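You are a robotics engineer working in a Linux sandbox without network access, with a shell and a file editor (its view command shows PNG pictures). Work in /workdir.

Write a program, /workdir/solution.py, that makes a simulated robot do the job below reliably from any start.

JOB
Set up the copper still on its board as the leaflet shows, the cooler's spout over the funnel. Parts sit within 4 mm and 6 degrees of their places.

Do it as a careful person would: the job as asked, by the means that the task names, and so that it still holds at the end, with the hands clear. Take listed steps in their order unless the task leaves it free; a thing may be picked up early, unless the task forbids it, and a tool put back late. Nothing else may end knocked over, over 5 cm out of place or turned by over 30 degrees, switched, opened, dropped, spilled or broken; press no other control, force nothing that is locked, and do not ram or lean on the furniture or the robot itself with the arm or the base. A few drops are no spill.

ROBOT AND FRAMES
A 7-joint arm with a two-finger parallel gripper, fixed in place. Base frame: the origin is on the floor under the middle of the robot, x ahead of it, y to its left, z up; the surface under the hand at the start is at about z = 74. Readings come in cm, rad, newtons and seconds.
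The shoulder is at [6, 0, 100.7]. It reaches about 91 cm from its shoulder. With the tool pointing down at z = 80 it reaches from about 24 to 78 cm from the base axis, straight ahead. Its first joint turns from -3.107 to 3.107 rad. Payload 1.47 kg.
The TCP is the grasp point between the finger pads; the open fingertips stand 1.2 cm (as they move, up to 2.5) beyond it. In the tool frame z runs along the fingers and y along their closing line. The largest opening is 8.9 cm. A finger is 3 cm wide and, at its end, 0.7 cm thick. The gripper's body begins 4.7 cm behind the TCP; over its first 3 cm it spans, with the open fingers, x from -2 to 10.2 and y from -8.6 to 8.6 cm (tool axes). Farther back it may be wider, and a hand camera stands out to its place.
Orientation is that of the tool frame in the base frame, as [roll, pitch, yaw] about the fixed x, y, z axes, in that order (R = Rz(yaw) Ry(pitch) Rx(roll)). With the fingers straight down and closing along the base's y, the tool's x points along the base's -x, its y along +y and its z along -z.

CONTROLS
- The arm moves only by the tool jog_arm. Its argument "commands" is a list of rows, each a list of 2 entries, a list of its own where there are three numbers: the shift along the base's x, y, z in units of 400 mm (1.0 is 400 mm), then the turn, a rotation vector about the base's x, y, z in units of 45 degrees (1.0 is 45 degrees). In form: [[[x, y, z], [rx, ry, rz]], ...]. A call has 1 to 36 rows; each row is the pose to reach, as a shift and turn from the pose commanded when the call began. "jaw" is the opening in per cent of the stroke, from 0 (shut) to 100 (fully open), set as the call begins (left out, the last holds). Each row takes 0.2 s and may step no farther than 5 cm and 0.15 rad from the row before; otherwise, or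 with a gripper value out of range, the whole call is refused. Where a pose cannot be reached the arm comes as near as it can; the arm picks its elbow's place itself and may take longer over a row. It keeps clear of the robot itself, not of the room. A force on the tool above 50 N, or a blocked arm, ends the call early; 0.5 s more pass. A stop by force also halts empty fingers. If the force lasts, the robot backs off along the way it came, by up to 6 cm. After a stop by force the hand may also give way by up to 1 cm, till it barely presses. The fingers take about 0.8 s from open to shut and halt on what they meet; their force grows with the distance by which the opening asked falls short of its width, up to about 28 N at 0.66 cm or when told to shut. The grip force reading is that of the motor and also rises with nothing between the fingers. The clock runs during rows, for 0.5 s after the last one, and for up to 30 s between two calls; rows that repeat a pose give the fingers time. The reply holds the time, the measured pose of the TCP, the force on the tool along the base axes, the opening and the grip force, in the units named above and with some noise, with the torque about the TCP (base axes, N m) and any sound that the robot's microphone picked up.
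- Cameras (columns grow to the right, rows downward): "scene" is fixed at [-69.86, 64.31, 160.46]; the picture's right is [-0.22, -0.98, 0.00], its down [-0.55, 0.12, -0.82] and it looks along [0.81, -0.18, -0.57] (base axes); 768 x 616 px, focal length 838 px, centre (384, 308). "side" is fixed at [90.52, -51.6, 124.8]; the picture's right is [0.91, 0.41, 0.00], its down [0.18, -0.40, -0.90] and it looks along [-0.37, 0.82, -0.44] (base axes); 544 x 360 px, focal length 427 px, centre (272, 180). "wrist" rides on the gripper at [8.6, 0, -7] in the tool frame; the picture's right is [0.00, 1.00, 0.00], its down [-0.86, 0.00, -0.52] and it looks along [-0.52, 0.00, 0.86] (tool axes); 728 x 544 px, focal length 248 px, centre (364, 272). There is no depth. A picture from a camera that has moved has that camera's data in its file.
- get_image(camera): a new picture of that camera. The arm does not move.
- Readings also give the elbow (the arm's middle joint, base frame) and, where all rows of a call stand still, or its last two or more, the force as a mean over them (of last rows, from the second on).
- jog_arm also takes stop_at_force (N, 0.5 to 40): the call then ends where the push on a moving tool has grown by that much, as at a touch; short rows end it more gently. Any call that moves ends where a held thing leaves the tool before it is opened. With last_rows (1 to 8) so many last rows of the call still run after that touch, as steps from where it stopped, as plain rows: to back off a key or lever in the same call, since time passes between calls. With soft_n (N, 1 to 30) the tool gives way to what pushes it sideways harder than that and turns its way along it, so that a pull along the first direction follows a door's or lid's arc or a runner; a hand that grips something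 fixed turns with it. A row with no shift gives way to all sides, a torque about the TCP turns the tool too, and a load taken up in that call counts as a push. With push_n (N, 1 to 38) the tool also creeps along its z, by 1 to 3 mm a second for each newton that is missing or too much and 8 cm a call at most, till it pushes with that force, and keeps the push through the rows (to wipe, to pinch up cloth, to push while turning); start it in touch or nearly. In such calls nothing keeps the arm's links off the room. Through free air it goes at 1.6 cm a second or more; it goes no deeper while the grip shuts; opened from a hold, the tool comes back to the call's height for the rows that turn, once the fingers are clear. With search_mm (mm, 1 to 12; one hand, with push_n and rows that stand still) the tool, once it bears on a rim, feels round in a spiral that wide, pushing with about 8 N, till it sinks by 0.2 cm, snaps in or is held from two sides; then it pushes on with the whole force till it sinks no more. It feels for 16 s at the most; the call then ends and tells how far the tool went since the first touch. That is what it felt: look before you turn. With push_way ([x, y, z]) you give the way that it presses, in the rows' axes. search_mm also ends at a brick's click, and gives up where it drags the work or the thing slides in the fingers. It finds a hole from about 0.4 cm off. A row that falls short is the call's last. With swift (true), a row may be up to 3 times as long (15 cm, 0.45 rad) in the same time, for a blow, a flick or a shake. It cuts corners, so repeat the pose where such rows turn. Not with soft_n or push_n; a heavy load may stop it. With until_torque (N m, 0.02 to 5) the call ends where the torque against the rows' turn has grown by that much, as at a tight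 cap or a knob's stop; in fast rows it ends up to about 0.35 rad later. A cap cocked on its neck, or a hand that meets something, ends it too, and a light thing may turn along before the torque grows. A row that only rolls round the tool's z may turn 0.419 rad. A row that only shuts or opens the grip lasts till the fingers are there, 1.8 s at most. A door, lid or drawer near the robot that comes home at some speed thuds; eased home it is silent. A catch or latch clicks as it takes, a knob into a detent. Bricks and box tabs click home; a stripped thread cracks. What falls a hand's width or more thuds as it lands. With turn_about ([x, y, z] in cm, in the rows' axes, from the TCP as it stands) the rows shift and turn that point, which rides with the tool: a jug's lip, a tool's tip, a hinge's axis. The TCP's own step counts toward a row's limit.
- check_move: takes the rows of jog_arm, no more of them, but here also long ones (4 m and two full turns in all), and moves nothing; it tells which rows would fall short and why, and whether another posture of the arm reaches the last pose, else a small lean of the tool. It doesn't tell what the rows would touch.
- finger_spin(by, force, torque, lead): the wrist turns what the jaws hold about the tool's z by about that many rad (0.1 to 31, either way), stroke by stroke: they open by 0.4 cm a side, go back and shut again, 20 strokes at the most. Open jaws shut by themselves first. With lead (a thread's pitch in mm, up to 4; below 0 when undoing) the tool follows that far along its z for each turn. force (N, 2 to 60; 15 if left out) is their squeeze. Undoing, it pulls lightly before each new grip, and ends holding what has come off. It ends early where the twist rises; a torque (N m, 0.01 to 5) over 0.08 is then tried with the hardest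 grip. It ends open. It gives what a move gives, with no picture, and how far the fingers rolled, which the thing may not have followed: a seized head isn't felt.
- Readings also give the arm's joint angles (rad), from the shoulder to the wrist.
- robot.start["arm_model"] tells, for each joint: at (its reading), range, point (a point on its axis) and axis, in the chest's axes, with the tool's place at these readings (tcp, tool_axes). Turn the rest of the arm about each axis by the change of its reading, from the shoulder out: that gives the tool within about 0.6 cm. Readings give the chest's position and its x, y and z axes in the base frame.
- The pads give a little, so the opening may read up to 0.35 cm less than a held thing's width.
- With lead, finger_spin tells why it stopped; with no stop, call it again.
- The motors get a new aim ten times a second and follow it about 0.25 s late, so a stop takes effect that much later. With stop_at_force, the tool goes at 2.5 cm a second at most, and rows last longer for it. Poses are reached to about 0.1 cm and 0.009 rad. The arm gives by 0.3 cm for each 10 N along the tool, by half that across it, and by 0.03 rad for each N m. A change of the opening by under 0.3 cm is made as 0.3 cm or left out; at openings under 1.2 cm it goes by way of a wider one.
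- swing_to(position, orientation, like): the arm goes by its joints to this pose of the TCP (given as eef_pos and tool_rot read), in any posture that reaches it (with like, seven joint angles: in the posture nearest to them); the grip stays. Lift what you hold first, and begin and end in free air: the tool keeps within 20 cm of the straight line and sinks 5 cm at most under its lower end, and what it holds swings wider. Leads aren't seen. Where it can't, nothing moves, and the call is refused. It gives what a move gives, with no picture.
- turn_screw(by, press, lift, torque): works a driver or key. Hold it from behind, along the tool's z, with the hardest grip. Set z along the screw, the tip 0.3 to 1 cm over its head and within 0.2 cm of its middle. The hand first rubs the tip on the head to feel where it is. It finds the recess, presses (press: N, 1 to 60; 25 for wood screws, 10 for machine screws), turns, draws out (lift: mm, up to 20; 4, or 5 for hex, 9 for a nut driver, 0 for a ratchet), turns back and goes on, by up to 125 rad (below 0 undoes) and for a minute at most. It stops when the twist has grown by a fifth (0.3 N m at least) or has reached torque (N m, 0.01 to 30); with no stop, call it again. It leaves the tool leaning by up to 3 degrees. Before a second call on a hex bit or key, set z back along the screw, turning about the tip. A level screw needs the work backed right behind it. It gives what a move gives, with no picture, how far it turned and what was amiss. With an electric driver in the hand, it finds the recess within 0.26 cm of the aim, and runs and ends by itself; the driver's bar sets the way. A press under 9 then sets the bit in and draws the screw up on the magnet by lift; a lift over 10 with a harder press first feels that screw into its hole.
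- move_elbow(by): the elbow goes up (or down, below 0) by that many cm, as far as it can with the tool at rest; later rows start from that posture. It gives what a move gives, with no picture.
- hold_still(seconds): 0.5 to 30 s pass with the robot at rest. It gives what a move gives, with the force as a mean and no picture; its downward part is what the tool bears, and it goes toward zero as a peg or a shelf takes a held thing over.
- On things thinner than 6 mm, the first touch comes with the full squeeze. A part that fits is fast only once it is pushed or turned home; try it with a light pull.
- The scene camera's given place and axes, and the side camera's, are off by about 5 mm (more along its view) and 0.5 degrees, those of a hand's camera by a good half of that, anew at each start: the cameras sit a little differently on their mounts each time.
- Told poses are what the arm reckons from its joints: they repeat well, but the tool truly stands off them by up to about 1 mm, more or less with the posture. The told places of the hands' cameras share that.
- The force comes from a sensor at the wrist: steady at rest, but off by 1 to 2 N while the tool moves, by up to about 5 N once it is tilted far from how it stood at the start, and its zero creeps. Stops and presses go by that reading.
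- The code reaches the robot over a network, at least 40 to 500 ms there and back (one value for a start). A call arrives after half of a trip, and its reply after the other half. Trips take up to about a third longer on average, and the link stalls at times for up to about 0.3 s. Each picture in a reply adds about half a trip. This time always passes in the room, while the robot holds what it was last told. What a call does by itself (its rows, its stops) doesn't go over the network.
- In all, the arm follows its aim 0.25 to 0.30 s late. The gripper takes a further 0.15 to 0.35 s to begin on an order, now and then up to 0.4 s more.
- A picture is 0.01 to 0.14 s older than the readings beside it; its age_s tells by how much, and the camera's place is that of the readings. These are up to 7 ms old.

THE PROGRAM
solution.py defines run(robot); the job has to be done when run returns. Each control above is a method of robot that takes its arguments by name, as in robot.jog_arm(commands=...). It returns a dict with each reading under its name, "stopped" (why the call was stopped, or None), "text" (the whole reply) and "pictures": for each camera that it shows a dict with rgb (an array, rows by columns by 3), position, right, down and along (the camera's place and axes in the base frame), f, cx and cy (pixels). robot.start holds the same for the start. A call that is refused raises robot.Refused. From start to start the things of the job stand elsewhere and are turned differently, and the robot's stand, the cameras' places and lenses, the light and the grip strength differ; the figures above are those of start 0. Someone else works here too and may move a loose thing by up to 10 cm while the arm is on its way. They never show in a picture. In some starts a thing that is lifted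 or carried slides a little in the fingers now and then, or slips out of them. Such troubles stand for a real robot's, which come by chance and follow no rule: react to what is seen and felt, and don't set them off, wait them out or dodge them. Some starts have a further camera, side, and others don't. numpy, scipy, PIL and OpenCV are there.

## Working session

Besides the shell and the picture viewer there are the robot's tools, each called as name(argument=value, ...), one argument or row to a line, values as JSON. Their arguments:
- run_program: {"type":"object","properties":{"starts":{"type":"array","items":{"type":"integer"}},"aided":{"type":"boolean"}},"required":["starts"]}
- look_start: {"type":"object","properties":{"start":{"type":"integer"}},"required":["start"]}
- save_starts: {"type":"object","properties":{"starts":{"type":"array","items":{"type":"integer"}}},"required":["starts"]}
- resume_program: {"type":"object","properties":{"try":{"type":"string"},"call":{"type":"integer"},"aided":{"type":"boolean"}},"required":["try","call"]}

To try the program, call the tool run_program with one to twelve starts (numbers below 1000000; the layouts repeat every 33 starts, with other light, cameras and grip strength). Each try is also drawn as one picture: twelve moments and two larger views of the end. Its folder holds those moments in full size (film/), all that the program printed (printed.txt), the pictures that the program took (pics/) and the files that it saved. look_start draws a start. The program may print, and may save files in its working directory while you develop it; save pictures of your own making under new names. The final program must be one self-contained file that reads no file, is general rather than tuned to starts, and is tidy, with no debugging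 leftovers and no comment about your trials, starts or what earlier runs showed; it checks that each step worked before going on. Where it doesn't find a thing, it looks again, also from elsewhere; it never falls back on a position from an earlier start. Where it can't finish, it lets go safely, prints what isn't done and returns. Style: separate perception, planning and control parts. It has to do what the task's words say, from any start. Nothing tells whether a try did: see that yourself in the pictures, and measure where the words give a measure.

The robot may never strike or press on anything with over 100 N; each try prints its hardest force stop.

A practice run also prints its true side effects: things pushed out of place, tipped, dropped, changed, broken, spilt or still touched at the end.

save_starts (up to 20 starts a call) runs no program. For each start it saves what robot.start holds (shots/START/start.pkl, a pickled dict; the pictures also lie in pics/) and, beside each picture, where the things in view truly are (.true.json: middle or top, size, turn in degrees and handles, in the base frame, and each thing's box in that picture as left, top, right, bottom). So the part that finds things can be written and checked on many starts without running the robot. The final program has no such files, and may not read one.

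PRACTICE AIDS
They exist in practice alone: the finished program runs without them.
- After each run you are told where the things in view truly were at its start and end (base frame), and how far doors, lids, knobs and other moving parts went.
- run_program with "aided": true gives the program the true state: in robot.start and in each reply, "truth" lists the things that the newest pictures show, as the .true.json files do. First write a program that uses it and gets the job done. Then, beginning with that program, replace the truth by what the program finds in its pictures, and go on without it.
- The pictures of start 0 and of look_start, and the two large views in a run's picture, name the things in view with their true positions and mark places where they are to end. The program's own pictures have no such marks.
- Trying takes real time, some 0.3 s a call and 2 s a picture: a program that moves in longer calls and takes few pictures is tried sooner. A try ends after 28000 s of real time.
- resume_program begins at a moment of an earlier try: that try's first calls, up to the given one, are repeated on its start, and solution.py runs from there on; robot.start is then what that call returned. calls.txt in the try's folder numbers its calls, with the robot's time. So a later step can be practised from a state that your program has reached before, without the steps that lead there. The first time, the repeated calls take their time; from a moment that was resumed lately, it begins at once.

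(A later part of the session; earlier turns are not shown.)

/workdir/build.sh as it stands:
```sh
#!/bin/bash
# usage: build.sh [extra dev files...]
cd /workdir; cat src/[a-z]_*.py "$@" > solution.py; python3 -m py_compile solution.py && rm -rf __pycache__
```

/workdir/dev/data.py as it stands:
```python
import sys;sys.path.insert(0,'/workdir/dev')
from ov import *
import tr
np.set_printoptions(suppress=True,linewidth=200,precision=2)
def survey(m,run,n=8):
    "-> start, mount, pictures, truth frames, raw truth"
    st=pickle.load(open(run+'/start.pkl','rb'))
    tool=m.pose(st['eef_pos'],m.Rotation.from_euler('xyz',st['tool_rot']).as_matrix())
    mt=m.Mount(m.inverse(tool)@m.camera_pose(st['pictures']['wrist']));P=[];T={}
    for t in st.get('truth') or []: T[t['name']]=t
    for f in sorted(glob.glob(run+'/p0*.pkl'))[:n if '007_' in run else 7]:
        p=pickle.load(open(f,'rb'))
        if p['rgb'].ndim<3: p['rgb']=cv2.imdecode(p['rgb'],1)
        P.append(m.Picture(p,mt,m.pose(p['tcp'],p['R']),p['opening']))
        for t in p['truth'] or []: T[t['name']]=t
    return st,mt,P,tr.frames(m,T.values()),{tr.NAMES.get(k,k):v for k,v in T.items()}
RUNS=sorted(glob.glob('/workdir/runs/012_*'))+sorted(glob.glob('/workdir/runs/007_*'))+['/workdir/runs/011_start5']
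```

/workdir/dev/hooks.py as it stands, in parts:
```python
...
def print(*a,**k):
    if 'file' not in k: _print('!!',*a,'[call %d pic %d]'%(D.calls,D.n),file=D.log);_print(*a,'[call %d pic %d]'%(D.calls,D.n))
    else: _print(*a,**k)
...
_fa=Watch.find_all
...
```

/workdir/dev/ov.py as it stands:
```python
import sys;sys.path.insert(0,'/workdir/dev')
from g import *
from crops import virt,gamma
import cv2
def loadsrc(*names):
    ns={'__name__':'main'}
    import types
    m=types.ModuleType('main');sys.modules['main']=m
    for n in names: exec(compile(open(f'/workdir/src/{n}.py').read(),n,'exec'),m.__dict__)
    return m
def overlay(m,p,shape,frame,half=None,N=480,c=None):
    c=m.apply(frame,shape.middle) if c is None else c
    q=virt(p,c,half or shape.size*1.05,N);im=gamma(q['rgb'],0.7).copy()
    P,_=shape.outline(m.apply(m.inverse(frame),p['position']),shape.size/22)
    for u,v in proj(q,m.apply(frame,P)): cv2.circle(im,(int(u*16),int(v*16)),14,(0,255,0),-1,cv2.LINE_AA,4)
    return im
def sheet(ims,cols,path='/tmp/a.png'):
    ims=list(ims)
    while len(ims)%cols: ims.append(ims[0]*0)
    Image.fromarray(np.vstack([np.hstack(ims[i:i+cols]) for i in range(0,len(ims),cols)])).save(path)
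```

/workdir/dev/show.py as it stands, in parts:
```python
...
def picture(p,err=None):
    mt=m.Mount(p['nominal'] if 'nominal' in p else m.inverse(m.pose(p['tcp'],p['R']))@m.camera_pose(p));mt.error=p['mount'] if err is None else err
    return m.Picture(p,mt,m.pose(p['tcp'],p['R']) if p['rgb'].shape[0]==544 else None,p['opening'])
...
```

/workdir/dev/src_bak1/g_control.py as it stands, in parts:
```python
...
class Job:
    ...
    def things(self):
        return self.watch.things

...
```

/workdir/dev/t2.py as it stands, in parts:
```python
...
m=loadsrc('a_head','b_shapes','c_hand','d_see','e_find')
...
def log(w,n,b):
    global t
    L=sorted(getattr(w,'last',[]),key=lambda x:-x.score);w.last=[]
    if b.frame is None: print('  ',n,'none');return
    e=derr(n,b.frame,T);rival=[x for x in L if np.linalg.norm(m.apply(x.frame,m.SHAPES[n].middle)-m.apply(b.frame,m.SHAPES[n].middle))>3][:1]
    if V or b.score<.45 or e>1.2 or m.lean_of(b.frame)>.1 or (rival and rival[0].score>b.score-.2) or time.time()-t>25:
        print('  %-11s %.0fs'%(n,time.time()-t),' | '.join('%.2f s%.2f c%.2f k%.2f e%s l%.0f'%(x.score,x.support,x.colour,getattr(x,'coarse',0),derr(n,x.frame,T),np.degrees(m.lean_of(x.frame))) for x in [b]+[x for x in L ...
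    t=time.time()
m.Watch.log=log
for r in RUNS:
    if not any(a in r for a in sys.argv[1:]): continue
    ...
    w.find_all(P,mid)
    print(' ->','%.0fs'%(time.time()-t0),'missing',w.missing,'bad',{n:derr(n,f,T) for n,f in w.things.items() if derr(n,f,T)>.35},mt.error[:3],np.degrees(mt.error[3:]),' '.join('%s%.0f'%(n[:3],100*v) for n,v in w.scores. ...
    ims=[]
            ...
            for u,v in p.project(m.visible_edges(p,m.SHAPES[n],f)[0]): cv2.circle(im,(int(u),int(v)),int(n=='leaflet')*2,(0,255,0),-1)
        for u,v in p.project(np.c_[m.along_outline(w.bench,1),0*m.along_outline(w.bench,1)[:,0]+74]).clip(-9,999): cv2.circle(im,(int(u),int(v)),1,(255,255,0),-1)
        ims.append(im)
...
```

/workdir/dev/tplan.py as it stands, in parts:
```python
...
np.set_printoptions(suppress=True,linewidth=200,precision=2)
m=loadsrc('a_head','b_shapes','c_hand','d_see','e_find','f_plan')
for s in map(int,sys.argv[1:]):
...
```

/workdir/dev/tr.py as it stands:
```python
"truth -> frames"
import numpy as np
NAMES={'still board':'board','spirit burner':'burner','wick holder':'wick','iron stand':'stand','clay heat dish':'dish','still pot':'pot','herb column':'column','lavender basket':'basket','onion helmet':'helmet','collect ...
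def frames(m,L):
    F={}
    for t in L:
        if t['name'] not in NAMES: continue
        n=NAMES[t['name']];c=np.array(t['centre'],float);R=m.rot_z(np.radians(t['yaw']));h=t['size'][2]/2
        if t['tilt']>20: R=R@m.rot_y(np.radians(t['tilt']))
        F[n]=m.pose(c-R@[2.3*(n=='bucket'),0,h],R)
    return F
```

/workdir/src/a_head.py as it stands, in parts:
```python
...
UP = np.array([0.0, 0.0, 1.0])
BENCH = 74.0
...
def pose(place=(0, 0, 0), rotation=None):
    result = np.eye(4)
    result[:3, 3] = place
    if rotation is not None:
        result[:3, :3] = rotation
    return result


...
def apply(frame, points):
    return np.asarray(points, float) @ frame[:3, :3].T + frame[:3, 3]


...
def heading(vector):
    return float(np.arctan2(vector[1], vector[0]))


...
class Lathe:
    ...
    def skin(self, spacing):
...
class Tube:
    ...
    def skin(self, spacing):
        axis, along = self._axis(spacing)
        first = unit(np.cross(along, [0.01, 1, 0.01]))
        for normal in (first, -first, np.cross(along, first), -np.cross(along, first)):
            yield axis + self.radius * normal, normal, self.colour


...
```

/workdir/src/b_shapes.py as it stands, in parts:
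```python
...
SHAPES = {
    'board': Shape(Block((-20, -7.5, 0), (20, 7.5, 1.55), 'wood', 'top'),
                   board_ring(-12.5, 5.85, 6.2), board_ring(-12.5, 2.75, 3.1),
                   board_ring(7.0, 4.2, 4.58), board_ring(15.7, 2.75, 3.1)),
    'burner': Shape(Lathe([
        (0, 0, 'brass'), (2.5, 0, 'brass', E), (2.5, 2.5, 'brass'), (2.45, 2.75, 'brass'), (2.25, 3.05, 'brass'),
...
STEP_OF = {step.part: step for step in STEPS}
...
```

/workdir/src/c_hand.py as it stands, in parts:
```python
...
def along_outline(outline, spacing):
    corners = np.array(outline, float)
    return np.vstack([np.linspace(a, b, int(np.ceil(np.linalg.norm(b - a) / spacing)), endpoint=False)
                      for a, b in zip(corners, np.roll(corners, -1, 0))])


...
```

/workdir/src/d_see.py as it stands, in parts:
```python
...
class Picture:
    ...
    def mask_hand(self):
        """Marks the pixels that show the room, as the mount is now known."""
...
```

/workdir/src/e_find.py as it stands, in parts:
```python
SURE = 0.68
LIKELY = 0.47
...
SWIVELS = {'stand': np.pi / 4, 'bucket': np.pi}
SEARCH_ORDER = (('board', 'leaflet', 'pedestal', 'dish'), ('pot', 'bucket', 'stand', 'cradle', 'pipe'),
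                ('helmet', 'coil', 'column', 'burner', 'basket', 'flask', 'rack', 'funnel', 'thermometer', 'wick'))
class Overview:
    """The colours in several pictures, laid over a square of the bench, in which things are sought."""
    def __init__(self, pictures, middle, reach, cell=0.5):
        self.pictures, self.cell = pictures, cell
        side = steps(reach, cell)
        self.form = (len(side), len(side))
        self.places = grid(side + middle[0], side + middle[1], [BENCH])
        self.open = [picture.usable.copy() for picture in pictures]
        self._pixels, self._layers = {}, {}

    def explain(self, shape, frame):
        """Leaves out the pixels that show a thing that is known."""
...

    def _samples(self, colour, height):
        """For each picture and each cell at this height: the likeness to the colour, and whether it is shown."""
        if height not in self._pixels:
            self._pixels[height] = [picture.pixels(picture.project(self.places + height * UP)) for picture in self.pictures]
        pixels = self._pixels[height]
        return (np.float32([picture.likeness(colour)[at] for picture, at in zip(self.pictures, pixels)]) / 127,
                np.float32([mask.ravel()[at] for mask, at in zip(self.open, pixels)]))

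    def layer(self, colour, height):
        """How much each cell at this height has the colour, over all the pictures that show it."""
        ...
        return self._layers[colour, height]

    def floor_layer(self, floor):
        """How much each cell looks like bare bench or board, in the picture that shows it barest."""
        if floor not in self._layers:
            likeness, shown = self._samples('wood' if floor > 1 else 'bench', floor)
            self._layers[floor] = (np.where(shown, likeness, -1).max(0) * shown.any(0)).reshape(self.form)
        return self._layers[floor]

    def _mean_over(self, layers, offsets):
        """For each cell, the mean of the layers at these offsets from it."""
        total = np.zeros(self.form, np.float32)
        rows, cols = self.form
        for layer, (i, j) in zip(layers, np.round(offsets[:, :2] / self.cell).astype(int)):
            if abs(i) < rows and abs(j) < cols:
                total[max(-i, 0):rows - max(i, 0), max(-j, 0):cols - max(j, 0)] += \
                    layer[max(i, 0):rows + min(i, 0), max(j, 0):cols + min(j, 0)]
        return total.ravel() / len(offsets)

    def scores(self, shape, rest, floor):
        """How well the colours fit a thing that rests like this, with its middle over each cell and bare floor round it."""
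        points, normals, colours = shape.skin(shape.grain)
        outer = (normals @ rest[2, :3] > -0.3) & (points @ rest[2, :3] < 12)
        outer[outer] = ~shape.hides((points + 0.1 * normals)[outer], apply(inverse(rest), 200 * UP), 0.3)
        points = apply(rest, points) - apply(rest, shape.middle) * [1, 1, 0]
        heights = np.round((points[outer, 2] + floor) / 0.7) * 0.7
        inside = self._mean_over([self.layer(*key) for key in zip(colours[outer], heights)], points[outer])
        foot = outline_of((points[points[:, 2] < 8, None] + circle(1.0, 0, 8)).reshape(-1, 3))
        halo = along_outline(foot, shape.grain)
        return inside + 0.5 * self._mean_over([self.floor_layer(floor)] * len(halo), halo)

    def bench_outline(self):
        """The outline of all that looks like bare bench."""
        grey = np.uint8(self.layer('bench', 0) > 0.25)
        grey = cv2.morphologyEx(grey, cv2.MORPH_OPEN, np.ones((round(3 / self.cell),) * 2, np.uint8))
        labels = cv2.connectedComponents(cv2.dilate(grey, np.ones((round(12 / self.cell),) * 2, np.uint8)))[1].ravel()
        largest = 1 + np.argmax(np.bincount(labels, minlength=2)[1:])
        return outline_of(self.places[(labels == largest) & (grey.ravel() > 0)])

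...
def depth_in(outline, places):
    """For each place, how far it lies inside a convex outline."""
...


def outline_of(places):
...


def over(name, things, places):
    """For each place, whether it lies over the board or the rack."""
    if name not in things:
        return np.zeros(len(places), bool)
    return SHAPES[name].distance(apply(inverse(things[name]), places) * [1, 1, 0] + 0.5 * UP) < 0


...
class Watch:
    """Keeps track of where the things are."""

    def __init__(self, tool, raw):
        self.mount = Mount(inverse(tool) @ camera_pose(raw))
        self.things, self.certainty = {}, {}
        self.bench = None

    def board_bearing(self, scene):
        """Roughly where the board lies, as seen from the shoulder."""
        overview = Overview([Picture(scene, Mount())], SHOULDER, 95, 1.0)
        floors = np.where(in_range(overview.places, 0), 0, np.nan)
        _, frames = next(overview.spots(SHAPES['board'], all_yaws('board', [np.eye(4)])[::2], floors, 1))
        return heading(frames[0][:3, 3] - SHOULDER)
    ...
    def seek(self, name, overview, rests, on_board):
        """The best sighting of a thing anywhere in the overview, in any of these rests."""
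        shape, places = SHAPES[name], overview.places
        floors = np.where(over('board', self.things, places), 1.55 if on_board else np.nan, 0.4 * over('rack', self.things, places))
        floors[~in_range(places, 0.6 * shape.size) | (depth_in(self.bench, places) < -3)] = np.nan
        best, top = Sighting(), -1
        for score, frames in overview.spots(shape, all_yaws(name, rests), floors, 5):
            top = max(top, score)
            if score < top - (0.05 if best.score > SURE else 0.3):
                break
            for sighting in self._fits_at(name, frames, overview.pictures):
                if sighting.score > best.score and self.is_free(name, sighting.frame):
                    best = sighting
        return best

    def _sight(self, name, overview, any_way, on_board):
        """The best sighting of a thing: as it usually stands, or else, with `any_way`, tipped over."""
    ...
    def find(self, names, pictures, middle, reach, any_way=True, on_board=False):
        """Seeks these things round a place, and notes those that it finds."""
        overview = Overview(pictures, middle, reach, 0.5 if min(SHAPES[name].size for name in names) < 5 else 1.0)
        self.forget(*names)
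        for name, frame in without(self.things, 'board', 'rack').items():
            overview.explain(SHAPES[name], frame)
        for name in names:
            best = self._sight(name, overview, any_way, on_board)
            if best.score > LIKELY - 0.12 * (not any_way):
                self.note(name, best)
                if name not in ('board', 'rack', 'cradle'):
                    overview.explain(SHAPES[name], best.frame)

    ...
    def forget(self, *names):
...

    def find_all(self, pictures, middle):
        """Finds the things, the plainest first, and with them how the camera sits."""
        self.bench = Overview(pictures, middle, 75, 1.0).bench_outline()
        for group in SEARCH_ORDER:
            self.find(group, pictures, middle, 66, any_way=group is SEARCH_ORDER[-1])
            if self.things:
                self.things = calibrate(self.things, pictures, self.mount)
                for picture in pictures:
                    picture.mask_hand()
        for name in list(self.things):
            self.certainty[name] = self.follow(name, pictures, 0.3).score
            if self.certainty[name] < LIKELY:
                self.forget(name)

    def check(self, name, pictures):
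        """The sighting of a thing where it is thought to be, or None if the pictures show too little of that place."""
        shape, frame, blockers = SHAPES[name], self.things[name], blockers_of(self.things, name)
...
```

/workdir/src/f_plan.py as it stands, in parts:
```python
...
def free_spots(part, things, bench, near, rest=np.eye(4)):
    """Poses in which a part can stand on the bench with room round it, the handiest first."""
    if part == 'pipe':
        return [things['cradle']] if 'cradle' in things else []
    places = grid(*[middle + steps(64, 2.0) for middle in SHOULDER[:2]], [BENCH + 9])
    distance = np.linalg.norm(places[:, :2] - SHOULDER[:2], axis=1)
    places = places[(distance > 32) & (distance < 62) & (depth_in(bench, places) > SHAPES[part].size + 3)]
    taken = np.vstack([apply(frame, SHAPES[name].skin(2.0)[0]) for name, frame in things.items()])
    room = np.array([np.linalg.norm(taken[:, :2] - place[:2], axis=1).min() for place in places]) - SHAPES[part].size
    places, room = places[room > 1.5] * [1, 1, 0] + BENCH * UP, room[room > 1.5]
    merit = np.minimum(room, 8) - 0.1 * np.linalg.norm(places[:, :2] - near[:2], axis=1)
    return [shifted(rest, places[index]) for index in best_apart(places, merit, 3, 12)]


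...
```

View /tmp/a.png

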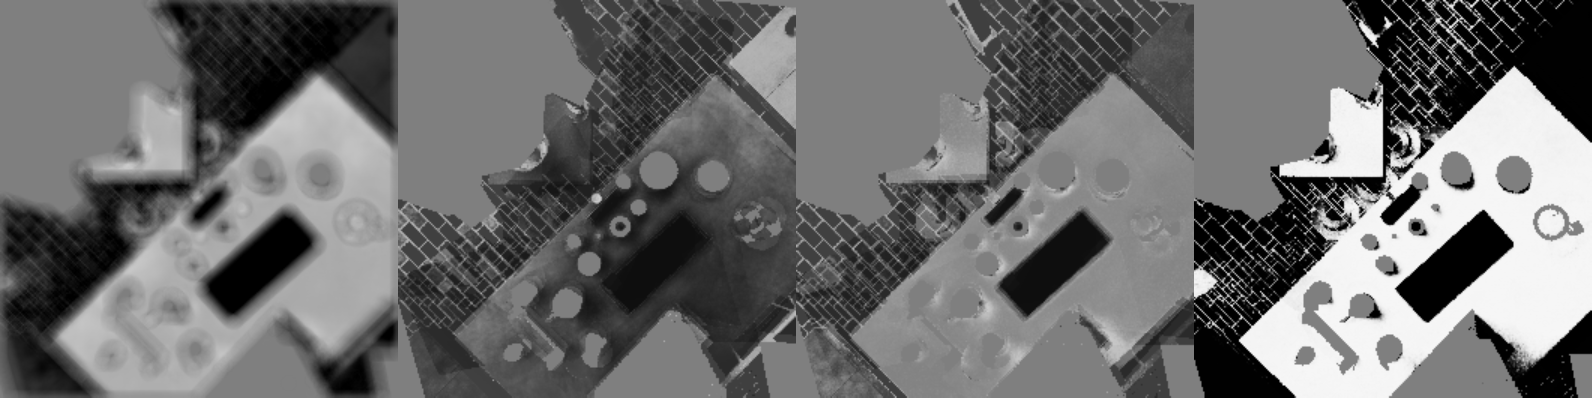

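```bash
cd /workdir; python3 - <<'E'
s=open('src/e_find.py').read()
s=s.replace('''        self._pixels, self._layers = {}, {}

''','''        self.covered = np.zeros(len(self.places), bool)
        self._pixels, self._layers = {}, {}

''',1)
old=s[s.index("    def floor_layer(self, floor):"):s.index("    def _mean_over(")]
new='''    def floor_layer(self, floor):
        """How much each cell looks like bare bench or board, in the picture that shows it barest.

        Cells that are hidden, or known to be covered, count as nearly bare.
        """
        if floor not in self._layers:
            likeness, shown = self._samples('wood' if floor > 1 else 'bench', floor)
            barest = np.where(shown, likeness, -1).max(0)
            excused = ~shown.any(0) | (self.covered if floor < 1 else ~self.covered)
            self._layers[floor] = np.where(excused, np.maximum(barest, 0.7), barest).reshape(self.form)
        return self._layers[floor]

'''
s=s.replace(old,new)
s=s.replace('''        grey = np.uint8(self.layer('bench', 0) > 0.25)
''','''        grey = np.uint8((self.layer('bench', 0) > 0.25) & (np.linalg.norm(self.places[:, :2], axis=1) > 27).reshape(self.form))
''')
s=s.replace('''        self.things, self.certainty = {}, {}
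        self.bench = None
''','''        self.things, self.certainty = {}, {}
        self.field = self.bench = None
''')
s=s.replace('''    """Keeps track of where the things are."""
''','''    """Keeps track of where the things are.

    `field` outlines what looks like the bench, `bench` the part of it that is known to bear things.
    """
''')
s=s.replace("(depth_in(self.bench, places) < -3)","(depth_in(self.field, places) < -3)")
s=s.replace("self.bench = Overview(pictures, middle, 75, 1.0).bench_outline()","self.field = Overview(pictures, middle, 75, 1.0).bench_outline()")
s=s.replace('''        for name in names:
            best = self._sight(name, overview, any_way, on_board)
''','''        for name in names:
            overview.cover(over('board', self.things, overview.places, 1.0) | over('rack', self.things, overview.places, 1.0)
                           | (name in STEP_OF) & (depth_in(self.field, overview.places) < 1))
            best = self._sight(name, overview, any_way, on_board)
''')
s=s.replace('''    def _samples(self, colour, height):''','''    def cover(self, cells):
        """Notes the cells in which no bare bench is to be expected."""
        if (cells != self.covered).any():
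            self.covered, self._layers = cells, {}

    def _samples(self, colour, height):''')
s=s.replace('''def over(name, things, places):''','''def over(name, things, places, margin=0.0):''')
s=s.replace("* [1, 1, 0] + 0.5 * UP) < 0","* [1, 1, 0] + 0.5 * UP) < margin")
s=s.replace('''            if self.certainty[name] < LIKELY:
                self.forget(name)
''','''            if self.certainty[name] < LIKELY:
                self.forget(name)
        feet = [apply(frame, SHAPES[name].skin(1.0)[0]) for name, frame in self.things.items() if self.certainty[name] > SURE]
        self.bench = outline_of(np.vstack([middle] + [points[points[:, 2] < BENCH + 1] for points in feet]))
''')
open('src/e_find.py','w').write(s)
s=open('src/f_plan.py').read()
s=s.replace("(depth_in(bench, places) > SHAPES[part].size + 3)","(depth_in(bench, places) > 0.7 * SHAPES[part].size)")
open('src/f_plan.py','w').write(s)
s=open('dev/data.py').read()
s=s.replace("[:n if '007_' in run else 7]","[:7 if '012_' in run or '011_' in run else 8]")
s=s.replace("RUNS=sorted(glob.glob('/workdir/runs/012_*'))","RUNS=sorted(glob.glob('/workdir/runs/01[2-9]_*')+glob.glob('/workdir/runs/0[2-9]?_*'))")
open('dev/data.py','w').write(s)
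s=open('dev/t2.py').read()
s=s.replace("m.Watch.log=log\n",'''_fa=m.Watch._fits_at
def fa(w,*a):
    r=_fa(w,*a);w.last=getattr(w,'last',[])+r;return r
m.Watch._fits_at=fa
_si=m.Watch._sight
def si(w,n,*a):
    r=_si(w,n,*a);log(w,n,r);return r
m.Watch._sight=si
''').replace("w.scores","w.certainty").replace("np.c_[m.along_outline(w.bench,1),0*m.along_outline(w.bench,1)[:,0]+74]","np.c_[(o:=np.vstack([m.along_outline(w.bench,2),m.along_outline(w.field,1)])),0*o[:,0]+74]")
open('dev/t2.py','w').write(s)
E
cd dev; export OMP_NUM_THREADS=1; (python3 t2.py 013_ 012_start67 012_start92 012_start78 > /tmp/o1.txt 2>&1 &) ; python3 t2.py 007_start34 007_start45 007_start50 007_start57 007_start60; sleep 10; cat /tmp/o1.txt
```

```text
007_start34
  leaflet     5s 0.54 s0.38 c0.55 k0.00 e-1 l0 | 0.52 s0.36 c0.56 k0.00 e-1 l0 | 0.40 s0.24 c0.51 k0.00 e-1 l0
  bucket      3s 0.29 s0.24 c0.18 k0.00 e64.8 l0 | 0.21 s0.14 c0.25 k0.00 e65.0 l0 | 0.21 s0.14 c0.25 k0.00 e65.0 l0
  coil        12s 0.55 s0.33 c0.73 k0.00 e11.8 l0 | 0.46 s0.24 c0.72 k0.00 e12.8 l101 | 0.46 s0.24 c0.72 k0.00 e12.8 l101
  wick        8s 0.40 s0.26 c0.47 k0.00 e69.2 l0 | 0.39 s0.28 c0.35 k0.00 e6.0 l123 | 0.39 s0.28 c0.35 k0.00 e6.0 l123
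 -> 91s missing ['bucket', 'wick'] bad {'coil': 11.8} [ 0.19  0.05 -0.3 ] [ 0.12  0.27 -0.09] boa99 lea51 ped111 dis104 pot107 sta98 cra74 pip79 hel102 coi55 col109 bur102 bas103 fla96 rac108 fun96 the81
007_start45
  board       8s 0.50 s0.32 c0.59 k0.00 e0.5 l0 | 0.34 s0.22 c0.41 k0.00 e3.9 l0 | 0.34 s0.22 c0.41 k0.00 e3.9 l0
  leaflet     5s 0.56 s0.37 c0.62 k0.00 e-1 l0 | 0.54 s0.43 c0.37 k0.00 e-1 l0 | 0.54 s0.43 c0.37 k0.00 e-1 l0
  bucket      4s 0.17 s0.16 c0.03 k0.00 e52.4 l0 | 0.17 s0.11 c0.21 k0.00 e97.0 l0 | 0.17 s0.11 c0.21 k0.00 e97.0 l0
  cradle      15s 0.06 s0.13 c-0.23 k0.00 e37.2 l0 | 0.05 s0.34 c-0.97 k0.00 e30.3 l0 | 0.05 s0.34 c-0.97 k0.00 e30.3 l0
   pipe none
  burner      4s 0.44 s0.28 c0.53 k0.00 e50.1 l91 | 0.42 s0.27 c0.50 k0.00 e50.5 l91 | 0.42 s0.27 c0.50 k0.00 e50.5 l91
  wick        10s 0.38 s0.22 c0.52 k0.00 e11.5 l122 | 0.35 s0.22 c0.45 k0.00 e11.3 l92 | 0.34 s0.22 c0.41 k0.00 e8.2 l73
 -> 87s missing ['leaflet', 'bucket', 'cradle', 'pipe', 'burner', 'wick'] bad {} [-0.12  0.55  0.09] [ 0.23 -0.15  0.18] boa89 lea46 ped107 dis101 pot78 sta89 hel89 coi75 col95 bas77 fla79 rac110 fun94 the95
007_start50
  pot         5s 0.36 s0.18 c0.59 k0.00 e64.4 l0 | 0.18 s0.10 c0.26 k0.00 e63.1 l0 | 0.18 s0.10 c0.26 k0.00 e63.1 l0
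  bucket      2s 0.34 s0.21 c0.44 k0.00 e82.9 l0 | 0.33 s0.16 c0.57 k0.00 e73.4 l0 | 0.33 s0.16 c0.57 k0.00 e73.4 l0
  cradle      20s 0.01 s0.11 c-0.34 k0.00 e50.6 l0 | -0.00 s0.19 c-0.65 k0.00 e20.5 l0 | -0.00 s0.19 c-0.65 k0.00 e20.5 l0
   pipe none
  helmet      10s 0.42 s0.23 c0.64 k0.00 e71.2 l0 | 0.45 s0.26 c0.64 k0.00 e78.6 l128 | 0.45 s0.26 c0.64 k0.00 e78.6 l128
  coil        5s 0.49 s0.29 c0.64 k0.00 e102.8 l0 | 0.43 s0.25 c0.59 k0.00 e89.0 l0 | 0.43 s0.25 c0.59 k0.00 e89.0 l0
  column      3s 0.42 s0.23 c0.66 k0.00 e61.4 l93 | 0.42 s0.23 c0.65 k0.00 e61.7 l92 | 0.42 s0.23 c0.65 k0.00 e61.7 l92
  rack        9s 0.14 s0.43 c-0.96 k0.00 e-1 l0 | 0.13 s0.42 c-0.97 k0.00 e-1 l0 | 0.09 s0.19 c-0.33 k0.00 e-1 l0
  funnel      5s 0.28 s0.23 c0.16 k0.00 e23.8 l0 | 0.30 s0.22 c0.27 k0.00 e22.2 l180 | 0.22 s0.14 c0.28 k0.00 e44.3 l180
 -> 91s missing ['pot', 'bucket', 'cradle', 'pipe', 'helmet', 'column', 'rack', 'funnel'] bad {'coil': 103.0} [ 0.05  0.09 -0.09] [0.15 0.08 0.04] boa96 lea116 ped108 dis100 pot37 sta98 coi54 bur88 bas92 fla86 the89 wic80
007_start57
  leaflet     5s 0.66 s0.51 c0.51 k0.00 e-1 l0 | 0.66 s0.62 c0.13 k0.00 e-1 l0 | 0.66 s0.62 c0.13 k0.00 e-1 l0
  coil        18s 0.32 s0.25 c0.26 k0.00 e105.9 l0 | 0.25 s0.19 c0.20 k0.00 e18.3 l0 | 0.25 s0.19 c0.20 k0.00 e18.3 l0
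  column      5s 0.42 s0.32 c0.34 k0.00 e67.1 l89 | 0.42 s0.31 c0.35 k0.00 e67.2 l92 | 0.36 s0.24 c0.38 k0.00 e59.5 l94
  funnel      4s 0.76 s0.66 c0.34 k0.00 e0.1 l68 | 0.75 s0.65 c0.33 k0.00 e0.1 l67 | 0.40 s0.24 c0.55 k0.00 e47.7 l0
 -> 118s missing ['coil', 'column'] bad {} [0.22 0.09 0.24] [-0.3   0.31  0.14] boa84 lea79 ped102 dis98 pot93 buc99 sta91 cra88 pip77 hel89 bur94 bas91 fla93 rac104 fun78 the95 wic66
007_start60
  rack        7s 0.08 s0.30 c-0.75 k0.00 e-1 l0 | 0.08 s0.10 c-0.07 k0.00 e-1 l0 | 0.08 s0.10 c-0.07 k0.00 e-1 l0
  funnel      2s 0.73 s0.62 c0.34 k0.00 e0.1 l68 | 0.47 s0.42 c0.18 k0.00 e0.5 l67 | 0.13 s0.36 c-0.75 k0.00 e14.8 l0
  thermometer 5s 0.36 s0.31 c0.17 k0.00 e17.8 l89 | 0.43 s0.27 c0.53 k0.00 e17.6 l64 | 0.43 s0.27 c0.53 k0.00 e17.6 l64
  wick        4s 0.45 s0.32 c0.45 k0.00 e53.0 l123 | 0.45 s0.32 c0.45 k0.00 e53.1 l123 | 0.44 s0.26 c0.59 k0.00 e50.3 l122
 -> 76s missing ['rack', 'thermometer', 'wick'] bad {} [-0.4  0.2 -0.3] [-0.32  0.2  -0.16] boa97 lea112 ped106 dis109 pot98 buc107 sta97 cra88 pip86 hel96 coi79 col92 bur90 bas100 fla90 fun69
012_start67
  pot         6s 0.31 s0.18 c0.41 k0.00 e56.1 l0 | 0.15 s0.13 c0.09 k0.00 e62.7 l0 | 0.15 s0.13 c0.09 k0.00 e62.7 l0
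  bucket      6s 0.33 s0.20 c0.44 k0.00 e33.8 l0 | 0.30 s0.16 c0.47 k0.00 e26.5 l0 | 0.30 s0.16 c0.47 k0.00 e26.5 l0
  wick        7s 0.42 s0.29 c0.43 k0.00 e10.2 l92 | 0.41 s0.22 c0.64 k0.00 e10.4 l180 | 0.38 s0.22 c0.52 k0.00 e61.7 l91
 -> 68s missing ['pot', 'bucket', 'wick'] bad {} [-0.07  0.11  0.43] [-0.05  0.02 -0.03] boa100 lea104 ped106 dis110 sta88 cra74 pip84 hel91 coi87 col103 bur93 bas96 fla88 rac111 fun105 the87
012_start78
  pot         5s 0.37 s0.23 c0.47 k0.00 e58.0 l0 | 0.26 s0.15 c0.34 k0.00 e77.9 l0 | 0.26 s0.15 c0.34 k0.00 e77.9 l0
  bucket      4s 0.34 s0.19 c0.50 k0.00 e33.4 l0 | 0.30 s0.20 c0.33 k0.00 e77.3 l0 | 0.30 s0.20 c0.33 k0.00 e77.3 l0
  wick        9s 0.45 s0.32 c0.44 k0.00 e64.2 l0 | 0.46 s0.34 c0.42 k0.00 e4.4 l91 | 0.46 s0.34 c0.42 k0.00 e4.4 l91
 -> 59s missing ['pot', 'bucket', 'wick'] bad {} [-0.49  0.07  0.08] [-0.09  0.23  0.21] boa105 lea86 ped107 dis113 pot36 sta100 cra88 pip87 hel98 coi90 col97 bur78 bas89 fla92 rac120 fun107 the91
012_start92
  pot         5s 0.33 s0.18 c0.49 k0.00 e50.9 l0 | 0.09 s0.15 c-0.20 k0.00 e69.6 l0 | 0.09 s0.15 c-0.20 k0.00 e69.6 l0
  cradle      18s 0.18 s0.21 c-0.10 k0.00 e23.0 l0 | 0.07 s0.12 c-0.17 k0.00 e23.6 l0 | 0.05 s0.33 c-0.93 k0.00 e38.0 l0
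   pipe none
  wick        6s 0.45 s0.32 c0.43 k0.00 e12.9 l91 | 0.42 s0.29 c0.44 k0.00 e49.8 l91 | 0.42 s0.29 c0.44 k0.00 e49.8 l91
 -> 81s missing ['pot', 'cradle', 'pipe', 'wick'] bad {} [ 0.1   0.15 -0.99] [-0.27  0.04  0.32] boa91 lea113 ped102 dis100 buc104 sta91 hel86 coi83 col93 bur88 bas84 fla83 rac111 fun97 the60
/013_start0
  leaflet     6s 0.69 s0.53 c0.53 k0.00 e-1 l0 | 0.63 s0.48 c0.48 k0.00 e-1 l0 | 0.63 s0.48 c0.48 k0.00 e-1 l0
  pot         9s 0.36 s0.24 c0.42 k0.00 e54.7 l0 | 0.21 s0.16 c0.19 k0.00 e27.8 l0 | 0.21 s0.16 c0.19 k0.00 e27.8 l0
  bucket      7s 0.33 s0.17 c0.53 k0.00 e24.6 l0 | 0.22 s0.15 c0.22 k0.00 e30.3 l0 | 0.22 s0.15 c0.22 k0.00 e30.3 l0
  coil        12s 0.36 s0.23 c0.44 k0.00 e95.6 l0 | 0.39 s0.22 c0.59 k0.00 e36.5 l180 | 0.39 s0.22 c0.59 k0.00 e36.5 l180
  burner      4s 0.62 s0.45 c0.58 k0.00 e30.1 l86 | 0.60 s0.43 c0.57 k0.00 e25.3 l87 | 0.60 s0.43 c0.57 k0.00 e25.3 l87
 -> 86s missing ['pot', 'bucket', 'coil'] bad {'burner': 30.1} [ 0.37 -0.1  -0.2 ] [-0.1  -0.2   0.12] boa104 lea71 ped99 dis109 pot38 sta93 cra83 pip84 hel95 col105 bur67 bas94 fla91 rac111 fun113 the81 wic79
/013_start3
  bucket      4s 0.31 s0.19 c0.39 k0.00 e26.0 l0 | 0.30 s0.21 c0.32 k0.00 e27.7 l0 | 0.30 s0.21 c0.32 k0.00 e27.7 l0
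  coil        18s 0.55 s0.32 c0.76 k0.00 e13.7 l0 | 0.49 s0.26 c0.76 k0.00 e14.0 l100 | 0.49 s0.26 c0.76 k0.00 e14.0 l100
  wick        11s 0.59 s0.38 c0.67 k0.00 e27.2 l71 | 0.50 s0.34 c0.52 k0.00 e25.0 l93 | 0.50 s0.34 c0.52 k0.00 e25.0 l93
 -> 90s missing ['bucket'] bad {'coil': 13.7, 'wick': 27.2} [-0.04  0.14 -0.1 ] [ 0.07  0.35 -0.04] boa100 lea76 ped109 dis114 pot93 sta99 cra90 pip90 hel97 coi55 col101 bur87 bas88 fla88 rac118 fun112 the93 wic59
```

```bash
cd /workdir/dev; cat > t3.py <<'E'
from data import *
m=loadsrc('a_head','b_shapes','c_hand','d_see','e_find')
st,mt,P,F,T=survey(m,'/workdir/runs/012_start92');mt.error[:3]=[.1,.15,-.99]
for p in P: p.mask_hand()
az=m.heading(F['board'][:3,3]-m.SHOULDER);mid=m.SHOULDER+55*np.array([np.cos(az),np.sin(az),0])
field=m.Overview(P,mid,75,1.0).bench_outline()
o=m.Overview(P,mid,66,1.0)
for n in('pedestal','dish'): o.explain(m.SHAPES[n],F[n])
o.cover(m.over('board',F,o.places,1.0)|(m.depth_in(field,o.places)<1))
ims=[]
for n,f in(('pot',F['pot']),('bucket',F['bucket']),('cradle',F['pipe'])):
    sh=m.SHAPES[n];rest=m.pose([0,0,f[2,3]-74],f[:3,:3]);sc=o.scores(sh,rest,0.0)
    i=np.argmin(np.linalg.norm(o.places[:,:2]-m.apply(f,sh.middle)[:2],axis=1));ok=m.depth_in(field,o.places)>-3
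    print(n,'true',sc[i],'depth',m.depth_in(field,o.places[i][None]),'best',sc[ok].max(),o.places[ok][sc[ok].argmax()],o.places[i])
    im=np.repeat(np.uint8(np.clip(sc*127+127,0,255)).reshape(o.form)[...,None],3,2);im.reshape(-1,3)[i]=(255,0,0);im.reshape(-1,3)[np.abs(m.depth_in(field,o.places))<.5]=(0,255,0);ims.append(im)
ims.append(np.repeat(np.uint8(np.clip(o.floor_layer(0.0)*127+127,0,255))[...,None],3,2))
sheet([cv2.resize(x,None,fx=3,fy=3,interpolation=0) for x in ims],4)
E
OMP_NUM_THREADS=1 python3 t3.py
```

```text
pot true 0.48505333 depth [10.] best 0.9864516 [ 56.51 -28.92  74.  ] [37.51 -8.92 74.  ]
bucket true 0.48645586 depth [21.] best 0.78629446 [ 54.51 -34.92  74.  ] [ 48.51 -59.92  74.  ]
cradle true 0.3619918 depth [20.] best 0.3619918 [ 47.51 -70.92  74.  ] [ 47.51 -70.92  74.  ]
```

View /tmp/a.png

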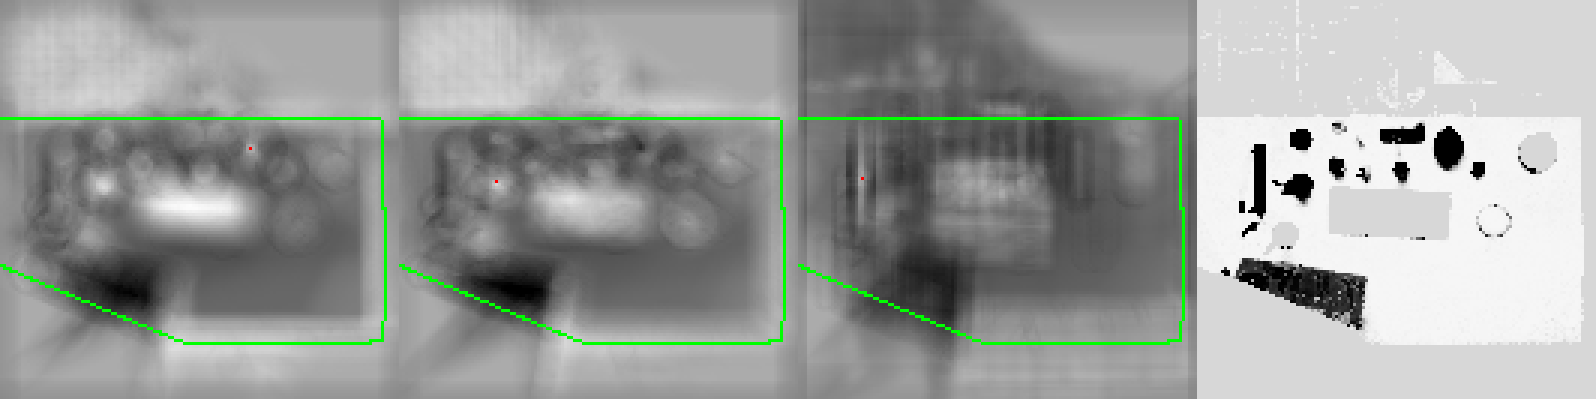

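```bash
cd /workdir; python3 - <<'E'
s=open('src/e_find.py').read()
s=s.replace("        self.covered = np.zeros(len(self.places), bool)\n","")
old=s[s.index("    def cover(self, cells):"):s.index("    def _samples(")]
s=s.replace(old,'')
old=s[s.index("    def floor_layer(self, floor):"):s.index("    def _mean_over(")]
new='''    def clear_layer(self, colour, floor):
        """How much each cell looks like bare bench or board, or at least unlike the colour, in its barest picture."""
        if ('clear', colour, floor) not in self._layers:
            bare, shown = self._samples('wood' if floor > 1 else 'bench', floor)
            clear = np.maximum(bare, -0.7 * self._samples(colour, floor)[0] - 0.1)
            self._layers['clear', colour, floor] = (np.where(shown, clear, -1).max(0) * shown.any(0)).reshape(self.form)
        return self._layers['clear', colour, floor]

'''
s=s.replace(old,new)
s=s.replace('''        return inside + 0.5 * self._mean_over([self.floor_layer(floor)] * len(halo), halo)
''','''        names, counts = np.unique(colours[outer], return_counts=True)
        return inside + 0.5 * self._mean_over([self.clear_layer(names[counts.argmax()], floor)] * len(halo), halo)
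''')
s=s.replace('''            overview.cover(over('board', self.things, overview.places, 1.0) | over('rack', self.things, overview.places, 1.0)
                           | (name in STEP_OF) & (depth_in(self.field, overview.places) < 1))
''','')
s=s.replace('''def over(name, things, places, margin=0.0):''','''def over(name, things, places):''')
s=s.replace("* [1, 1, 0] + 0.5 * UP) < margin","* [1, 1, 0] + 0.5 * UP) < 0")
s=s.replace("(depth_in(self.field, places) < -3)","(depth_in(self.field, places) < -1)")
open('src/e_find.py','w').write(s)
E
cd dev; export OMP_NUM_THREADS=1; (python3 t2.py 013_ 012_start67 012_start92 012_start78 > /tmp/o1.txt 2>&1 &) ; python3 t2.py 007_start34 007_start45 007_start50 007_start57 007_start60; sleep 10; cat /tmp/o1.txt
```

```text
007_start34
  wick        11s 0.43 s0.31 c0.41 k0.00 e10.4 l123 | 0.40 s0.29 c0.35 k0.00 e6.0 l123 | 0.40 s0.29 c0.35 k0.00 e6.0 l123
 -> 79s missing ['wick'] bad {} [ 0.19  0.05 -0.3 ] [ 0.12  0.27 -0.09] boa98 lea108 ped111 dis104 pot107 buc115 sta98 cra79 pip79 hel103 coi85 col109 bur102 bas102 fla96 rac109 fun96 the81
007_start45
  wick        10s 0.52 s0.38 c0.46 k0.00 e0.2 l71 | 0.43 s0.28 c0.50 k0.00 e0.2 l122 | 0.43 s0.28 c0.50 k0.00 e5.0 l124
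 -> 77s missing [] bad {} [-0.12  0.55  0.08] [ 0.24 -0.16  0.18] boa88 lea116 ped109 dis101 pot78 buc98 sta88 cra82 pip80 hel89 coi75 col95 bur78 bas77 fla80 rac110 fun93 the93 wic52
007_start50
  funnel      4s 0.30 s0.25 c0.16 k0.00 e23.8 l0 | 0.30 s0.22 c0.25 k0.00 e21.6 l68 | 0.22 s0.13 c0.28 k0.00 e44.3 l180
 -> 69s missing ['funnel'] bad {} [ 0.05  0.09 -0.09] [0.15 0.08 0.05] boa96 lea116 ped107 dis107 pot99 buc104 sta97 cra86 pip88 hel93 coi80 col107 bur91 bas92 fla88 rac99 the89 wic80
007_start57
  funnel      4s 0.76 s0.66 c0.34 k0.00 e0.1 l68 | 0.75 s0.65 c0.33 k0.00 e0.1 l67 | 0.24 s0.23 c0.04 k0.00 e3.0 l0
 -> 93s missing [] bad {} [0.21 0.09 0.24] [-0.3   0.31  0.14] boa83 lea113 ped101 dis99 pot94 buc99 sta91 cra87 pip76 hel90 coi72 col107 bur93 bas91 fla94 rac104 fun77 the94 wic67
007_start60
  funnel      3s 0.73 s0.62 c0.34 k0.00 e0.1 l68 | 0.47 s0.42 c0.18 k0.00 e0.5 l67 | 0.11 s0.34 c-0.77 k0.00 e14.8 l0
 -> 85s missing [] bad {} [-0.4   0.19 -0.3 ] [-0.35  0.19 -0.18] boa97 lea112 ped106 dis110 pot98 buc108 sta96 cra89 pip86 hel96 coi80 col91 bur92 bas100 fla89 rac106 fun69 the71 wic79
012_start67
  wick        8s 0.46 s0.33 c0.44 k0.00 e10.2 l92 | 0.40 s0.17 c0.75 k0.00 e7.0 l121 | 0.40 s0.17 c0.75 k0.00 e7.0 l121
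 -> 67s missing ['wick'] bad {} [-0.07  0.11  0.43] [-0.05  0.02 -0.03] boa100 lea103 ped107 dis110 pot99 buc109 sta88 cra85 pip84 hel90 coi87 col103 bur94 bas96 fla88 rac111 fun105 the87
012_start78
  leaflet     3s 1.04 s0.86 c0.58 k0.00 e-1 l0 | 1.02 s0.84 c0.58 k0.00 e-1 l0 | 0.89 s0.71 c0.58 k0.00 e-1 l0
  wick        11s 0.65 s0.49 c0.54 k0.00 e0.1 l89 | 0.51 s0.38 c0.45 k0.00 e0.0 l68 | 0.46 s0.34 c0.41 k0.00 e4.4 l91
 -> 69s missing [] bad {} [-0.49  0.07  0.08] [-0.09  0.23  0.21] boa105 lea113 ped107 dis113 pot100 buc112 sta100 cra97 pip87 hel97 coi90 col98 bur78 bas89 fla92 rac120 fun107 the92 wic66
012_start92
  wick        7s 0.40 s0.26 c0.48 k0.00 e11.5 l180 | 0.40 s0.24 c0.54 k0.00 e12.9 l123 | 0.38 s0.26 c0.42 k0.00 e7.3 l75
 -> 72s missing ['wick'] bad {} [ 0.11  0.15 -0.99] [-0.28  0.04  0.32] boa91 lea113 ped102 dis100 pot100 buc104 sta92 cra94 pip84 hel86 coi85 col93 bur88 bas84 fla83 rac111 fun97 the60
/013_start0
 -> 59s missing [] bad {} [ 0.37 -0.08 -0.19] [-0.08 -0.19  0.12] boa105 lea108 ped99 dis108 pot94 buc108 sta93 cra85 pip86 hel94 coi84 col105 bur94 bas92 fla91 rac112 fun113 the82 wic79
/013_start3
  leaflet     3s 0.87 s0.67 c0.67 k0.00 e-1 l0 | 0.85 s0.64 c0.69 k0.00 e-1 l0 | 0.82 s0.64 c0.57 k0.00 e-1 l0
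 -> 68s missing [] bad {} [-0.04  0.13 -0.08] [ 0.06  0.35 -0.05] boa101 lea119 ped109 dis114 pot93 buc116 sta99 cra92 pip93 hel97 coi79 col101 bur86 bas89 fla88 rac117 fun112 the94 wic98
```

```bash
cd /workdir; ./build.sh dev/hooks.py
```

```text
(no output)
```

run_program(
  starts=[0,3],
  aided=true,
)

```text
start 0: the program ran to its end; ended at 558 s after 150 calls; force stops 0; side effects: al stand is still touched; picture: runs/014_start0/film.png
truly, at the start (base frame, cm): still board middle [45.8, 45.3, 75.1], turned -48.0 degrees; spirit burner middle [17.9, 34.0, 76.1], turned 156.0 degrees; wick holder middle [36.1, 25.5, 75.7], turned 39.0 degrees; iron stand middle [31.4, 77.6, 77.9], turned -65.0 degrees; clay heat dish middle [15.7, 64.7, 75.0], turned -21.0 degrees; still pot middle [14.2, 45.6, 78.2], turned -45.0 degrees; herb column middle [32.9, 32.8, 76.9], turned -49.0 degrees; lavender basket middle [38.0, 17.2, 77.0], turned -133.0 degrees; onion helmet middle [45.3, 22.4, 77.7], turned -47.0 degrees; collecting flask middle [75.4, -3.5, 76.8], turned -42.0 degrees; enamel funnel middle [26.5, 38.9, 75.9], turned -89.0 degrees; cooler pedestal middle [73.3, 23.8, 78.6], turned -35.0 degrees; cooler bucket middle [60.2, 13.3, 78.3], turned -48.0 degrees; cooling coil middle [55.1, 0.9, 79.8], turned -20.0 degrees; swan neck pipe middle [69.5, 4.4, 80.1], turned -135.0 degrees; dial thermometer middle [23.6, 24.9, 75.7], turned 18.0 degrees
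truly, at the end (base frame, cm): still board middle [45.8, 45.2, 75.1], turned -48.0 degrees; spirit burner middle [37.7, 55.0, 78.1], turned 71.0 degrees; wick holder middle [45.7, 48.3, 76.7], turned -126.0 degrees; iron stand middle [40.1, -7.6, 109.4], turned -119.0 degrees; clay heat dish middle [15.7, 64.7, 75.0], turned -21.0 degrees; still pot middle [14.2, 45.6, 78.2], turned -45.0 degrees; herb column middle [32.9, 32.8, 76.9], turned -49.0 degrees; lavender basket middle [38.0, 17.2, 77.0], turned -133.0 degrees; onion helmet middle [45.3, 22.4, 77.7], turned -47.0 degrees; collecting flask middle [75.4, -3.5, 76.8], turned -42.0 degrees; enamel funnel middle [26.5, 38.9, 75.9], turned -89.0 degrees; cooler pedestal middle [73.3, 23.8, 78.6], turned -35.0 degrees; cooler bucket middle [60.2, 13.3, 78.3], turned -48.0 degrees; cooling coil middle [55.1, 0.9, 79.8], turned -20.0 degrees; swan neck pipe middle [69.5, 4.4, 80.1], turned -135.0 degrees; dial thermometer middle [23.6, 24.9, 75.7], turned 18.0 degrees
jam stand 8.18 [call 52 pic 17]
jam stand 8.27 [call 55 pic 18]
jam stand 8.67 [call 57 pic 18]
jam stand 9.01 [call 59 pic 18]
jam stand 9.30 [call 62 pic 18]
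Setback: the stand has slipped out. [call 64 pic 18]
Stopped: the wick cannot be found. [call 150 pic 60]
Not done: wick, stand, dish, pot, column, basket, helmet, flask, funnel, pedestal, bucket, coil, pipe, thermometer. [call 150 pic 60]
real 2163s [call 150 pic 60]

start 3: the program ran to its end; ended at 905 s after 437 calls; force stops 0; side effects: none; picture: runs/014_start3/film.png
truly, at the start (base frame, cm): still board middle [67.6, 27.6, 75.1], turned -42.0 degrees; spirit burner middle [48.3, 26.9, 76.1], turned -46.0 degrees; wick holder middle [66.5, -7.8, 75.7], turned 79.0 degrees; iron stand middle [46.2, 51.7, 77.9], turned 136.0 degrees; clay heat dish middle [26.8, 46.8, 75.0], turned 105.0 degrees; still pot middle [34.9, 30.6, 78.2], turned -45.0 degrees; herb column middle [53.8, 18.2, 76.9], turned -31.0 degrees; lavender basket middle [59.2, 12.0, 77.0], turned -46.0 degrees; onion helmet middle [65.9, 5.9, 77.7], turned 157.0 degrees; collecting flask middle [56.2, 1.9, 76.8], turned 40.0 degrees; enamel funnel middle [44.9, 10.2, 75.9], turned -17.0 degrees; cooler pedestal middle [93.0, 10.5, 78.6], turned 135.0 degrees; cooler bucket middle [82.1, -0.3, 78.3], turned -26.0 degrees; cooling coil middle [76.4, -12.7, 79.8], turned 53.0 degrees; swan neck pipe middle [90.7, -9.7, 80.1], turned -135.0 degrees; dial thermometer middle [40.4, 41.7, 75.7], turned -105.0 degrees
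truly, at the end (base frame, cm): still board middle [67.6, 27.6, 75.1], turned -42.0 degrees; spirit burner middle [58.4, 36.0, 77.7], turned -42.0 degrees; wick holder middle [58.4, 36.0, 80.1], turned 111.0 degrees; iron stand middle [58.4, 36.0, 79.5], turned 139.0 degrees; clay heat dish middle [58.3, 36.0, 83.8], turned -9.0 degrees; still pot middle [58.4, 35.9, 88.0], turned -56.0 degrees; herb column middle [58.3, 36.0, 93.9], turned -12.0 degrees; lavender basket middle [58.3, 35.9, 95.6], turned -27.0 degrees; onion helmet middle [58.4, 36.0, 99.3], turned -169.0 degrees; collecting flask middle [79.4, 17.2, 78.4], turned 63.0 degrees; enamel funnel middle [79.4, 17.2, 81.6], turned -48.0 degrees; cooler pedestal middle [72.8, 23.0, 80.2], turned 153.0 degrees; cooler bucket middle [72.2, 20.7, 88.5], turned -106.0 degrees; cooling coil middle [76.4, -12.7, 79.8], turned 53.0 degrees; swan neck pipe middle [90.7, -9.7, 80.1], turned -135.0 degrees; dial thermometer middle [40.4, 41.7, 75.7], turned -105.0 degrees
jam flask 0.36 [call 150 pic 40]
jam flask 0.50 [call 154 pic 40]
jam flask 0.48 [call 157 pic 40]
jam flask 0.54 [call 160 pic 40]
jam flask 0.63 [call 163 pic 40]
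jam flask 0.71 [call 166 pic 40]
jam flask 0.56 [call 169 pic 40]
jam flask 0.53 [call 172 pic 40]
jam flask 0.51 [call 175 pic 40]
Setback: the flask does not go into its place. [call 176 pic 40]
jam flask 0.39 [call 182 pic 42]
jam flask 0.46 [call 186 pic 43]
jam flask 0.46 [call 189 pic 43]
jam flask 0.44 [call 192 pic 43]
jam flask 0.45 [call 195 pic 43]
jam flask 0.44 [call 198 pic 43]
jam flask 0.44 [call 201 pic 43]
jam flask 0.45 [call 204 pic 43]
jam flask 0.48 [call 208 pic 44]
jam flask 0.49 [call 211 pic 44]
jam flask 0.47 [call 214 pic 44]
jam flask 0.48 [call 217 pic 44]
jam flask 0.48 [call 220 pic 44]
jam flask 0.48 [call 223 pic 44]
jam flask 0.45 [call 226 pic 44]
jam flask 0.45 [call 229 pic 44]
jam flask 0.45 [call 232 pic 44]
Setback: the flask does not go into its place. [call 233 pic 44]
jam flask 0.51 [call 237 pic 45]
jam flask 1.32 [call 243 pic 47]
jam flask 1.32 [call 246 pic 47]
jam flask 1.32 [call 249 pic 47]
jam flask 1.30 [call 252 pic 47]
jam flask 1.30 [call 255 pic 47]
jam flask 1.30 [call 258 pic 47]
jam flask 1.26 [call 261 pic 47]
jam flask 1.45 [call 265 pic 48]
jam flask 1.46 [call 268 pic 48]
jam flask 1.45 [call 271 pic 48]
jam flask 1.45 [call 274 pic 48]
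jam flask 1.45 [call 277 pic 48]
jam flask 1.45 [call 280 pic 48]
jam flask 1.41 [call 283 pic 48]
jam flask 1.42 [call 286 pic 48]
jam flask 1.41 [call 289 pic 48]
Setback: the flask does not go into its place. [call 290 pic 48]
jam flask 1.46 [call 294 pic 49]
jam flask 1.48 [call 298 pic 50]
jam flask 1.47 [call 301 pic 50]
jam flask 1.45 [call 304 pic 50]
jam flask 1.44 [call 307 pic 50]
jam flask 1.45 [call 310 pic 50]
jam flask 1.47 [call 313 pic 50]
jam flask 1.44 [call 316 pic 50]
jam flask 1.41 [call 320 pic 51]
jam flask 1.41 [call 323 pic 51]
jam flask 1.41 [call 326 pic 51]
jam flask 1.41 [call 329 pic 51]
jam flask 1.40 [call 332 pic 51]
jam flask 1.42 [call 335 pic 51]
jam flask 1.40 [call 338 pic 51]
jam flask 1.42 [call 341 pic 51]
jam flask 1.37 [call 344 pic 51]
Setback: the flask does not go into its place. [call 345 pic 51]
jam flask 0.34 [call 351 pic 53]
jam flask 0.32 [call 355 pic 54]
misfit bucket 14.25 [call 434 pic 82]
Stopped: the bucket cannot be put in its place. [call 437 pic 83]
Not done: bucket, coil, pipe, thermometer. [call 437 pic 83]
real 1654s [call 437 pic 83]
```

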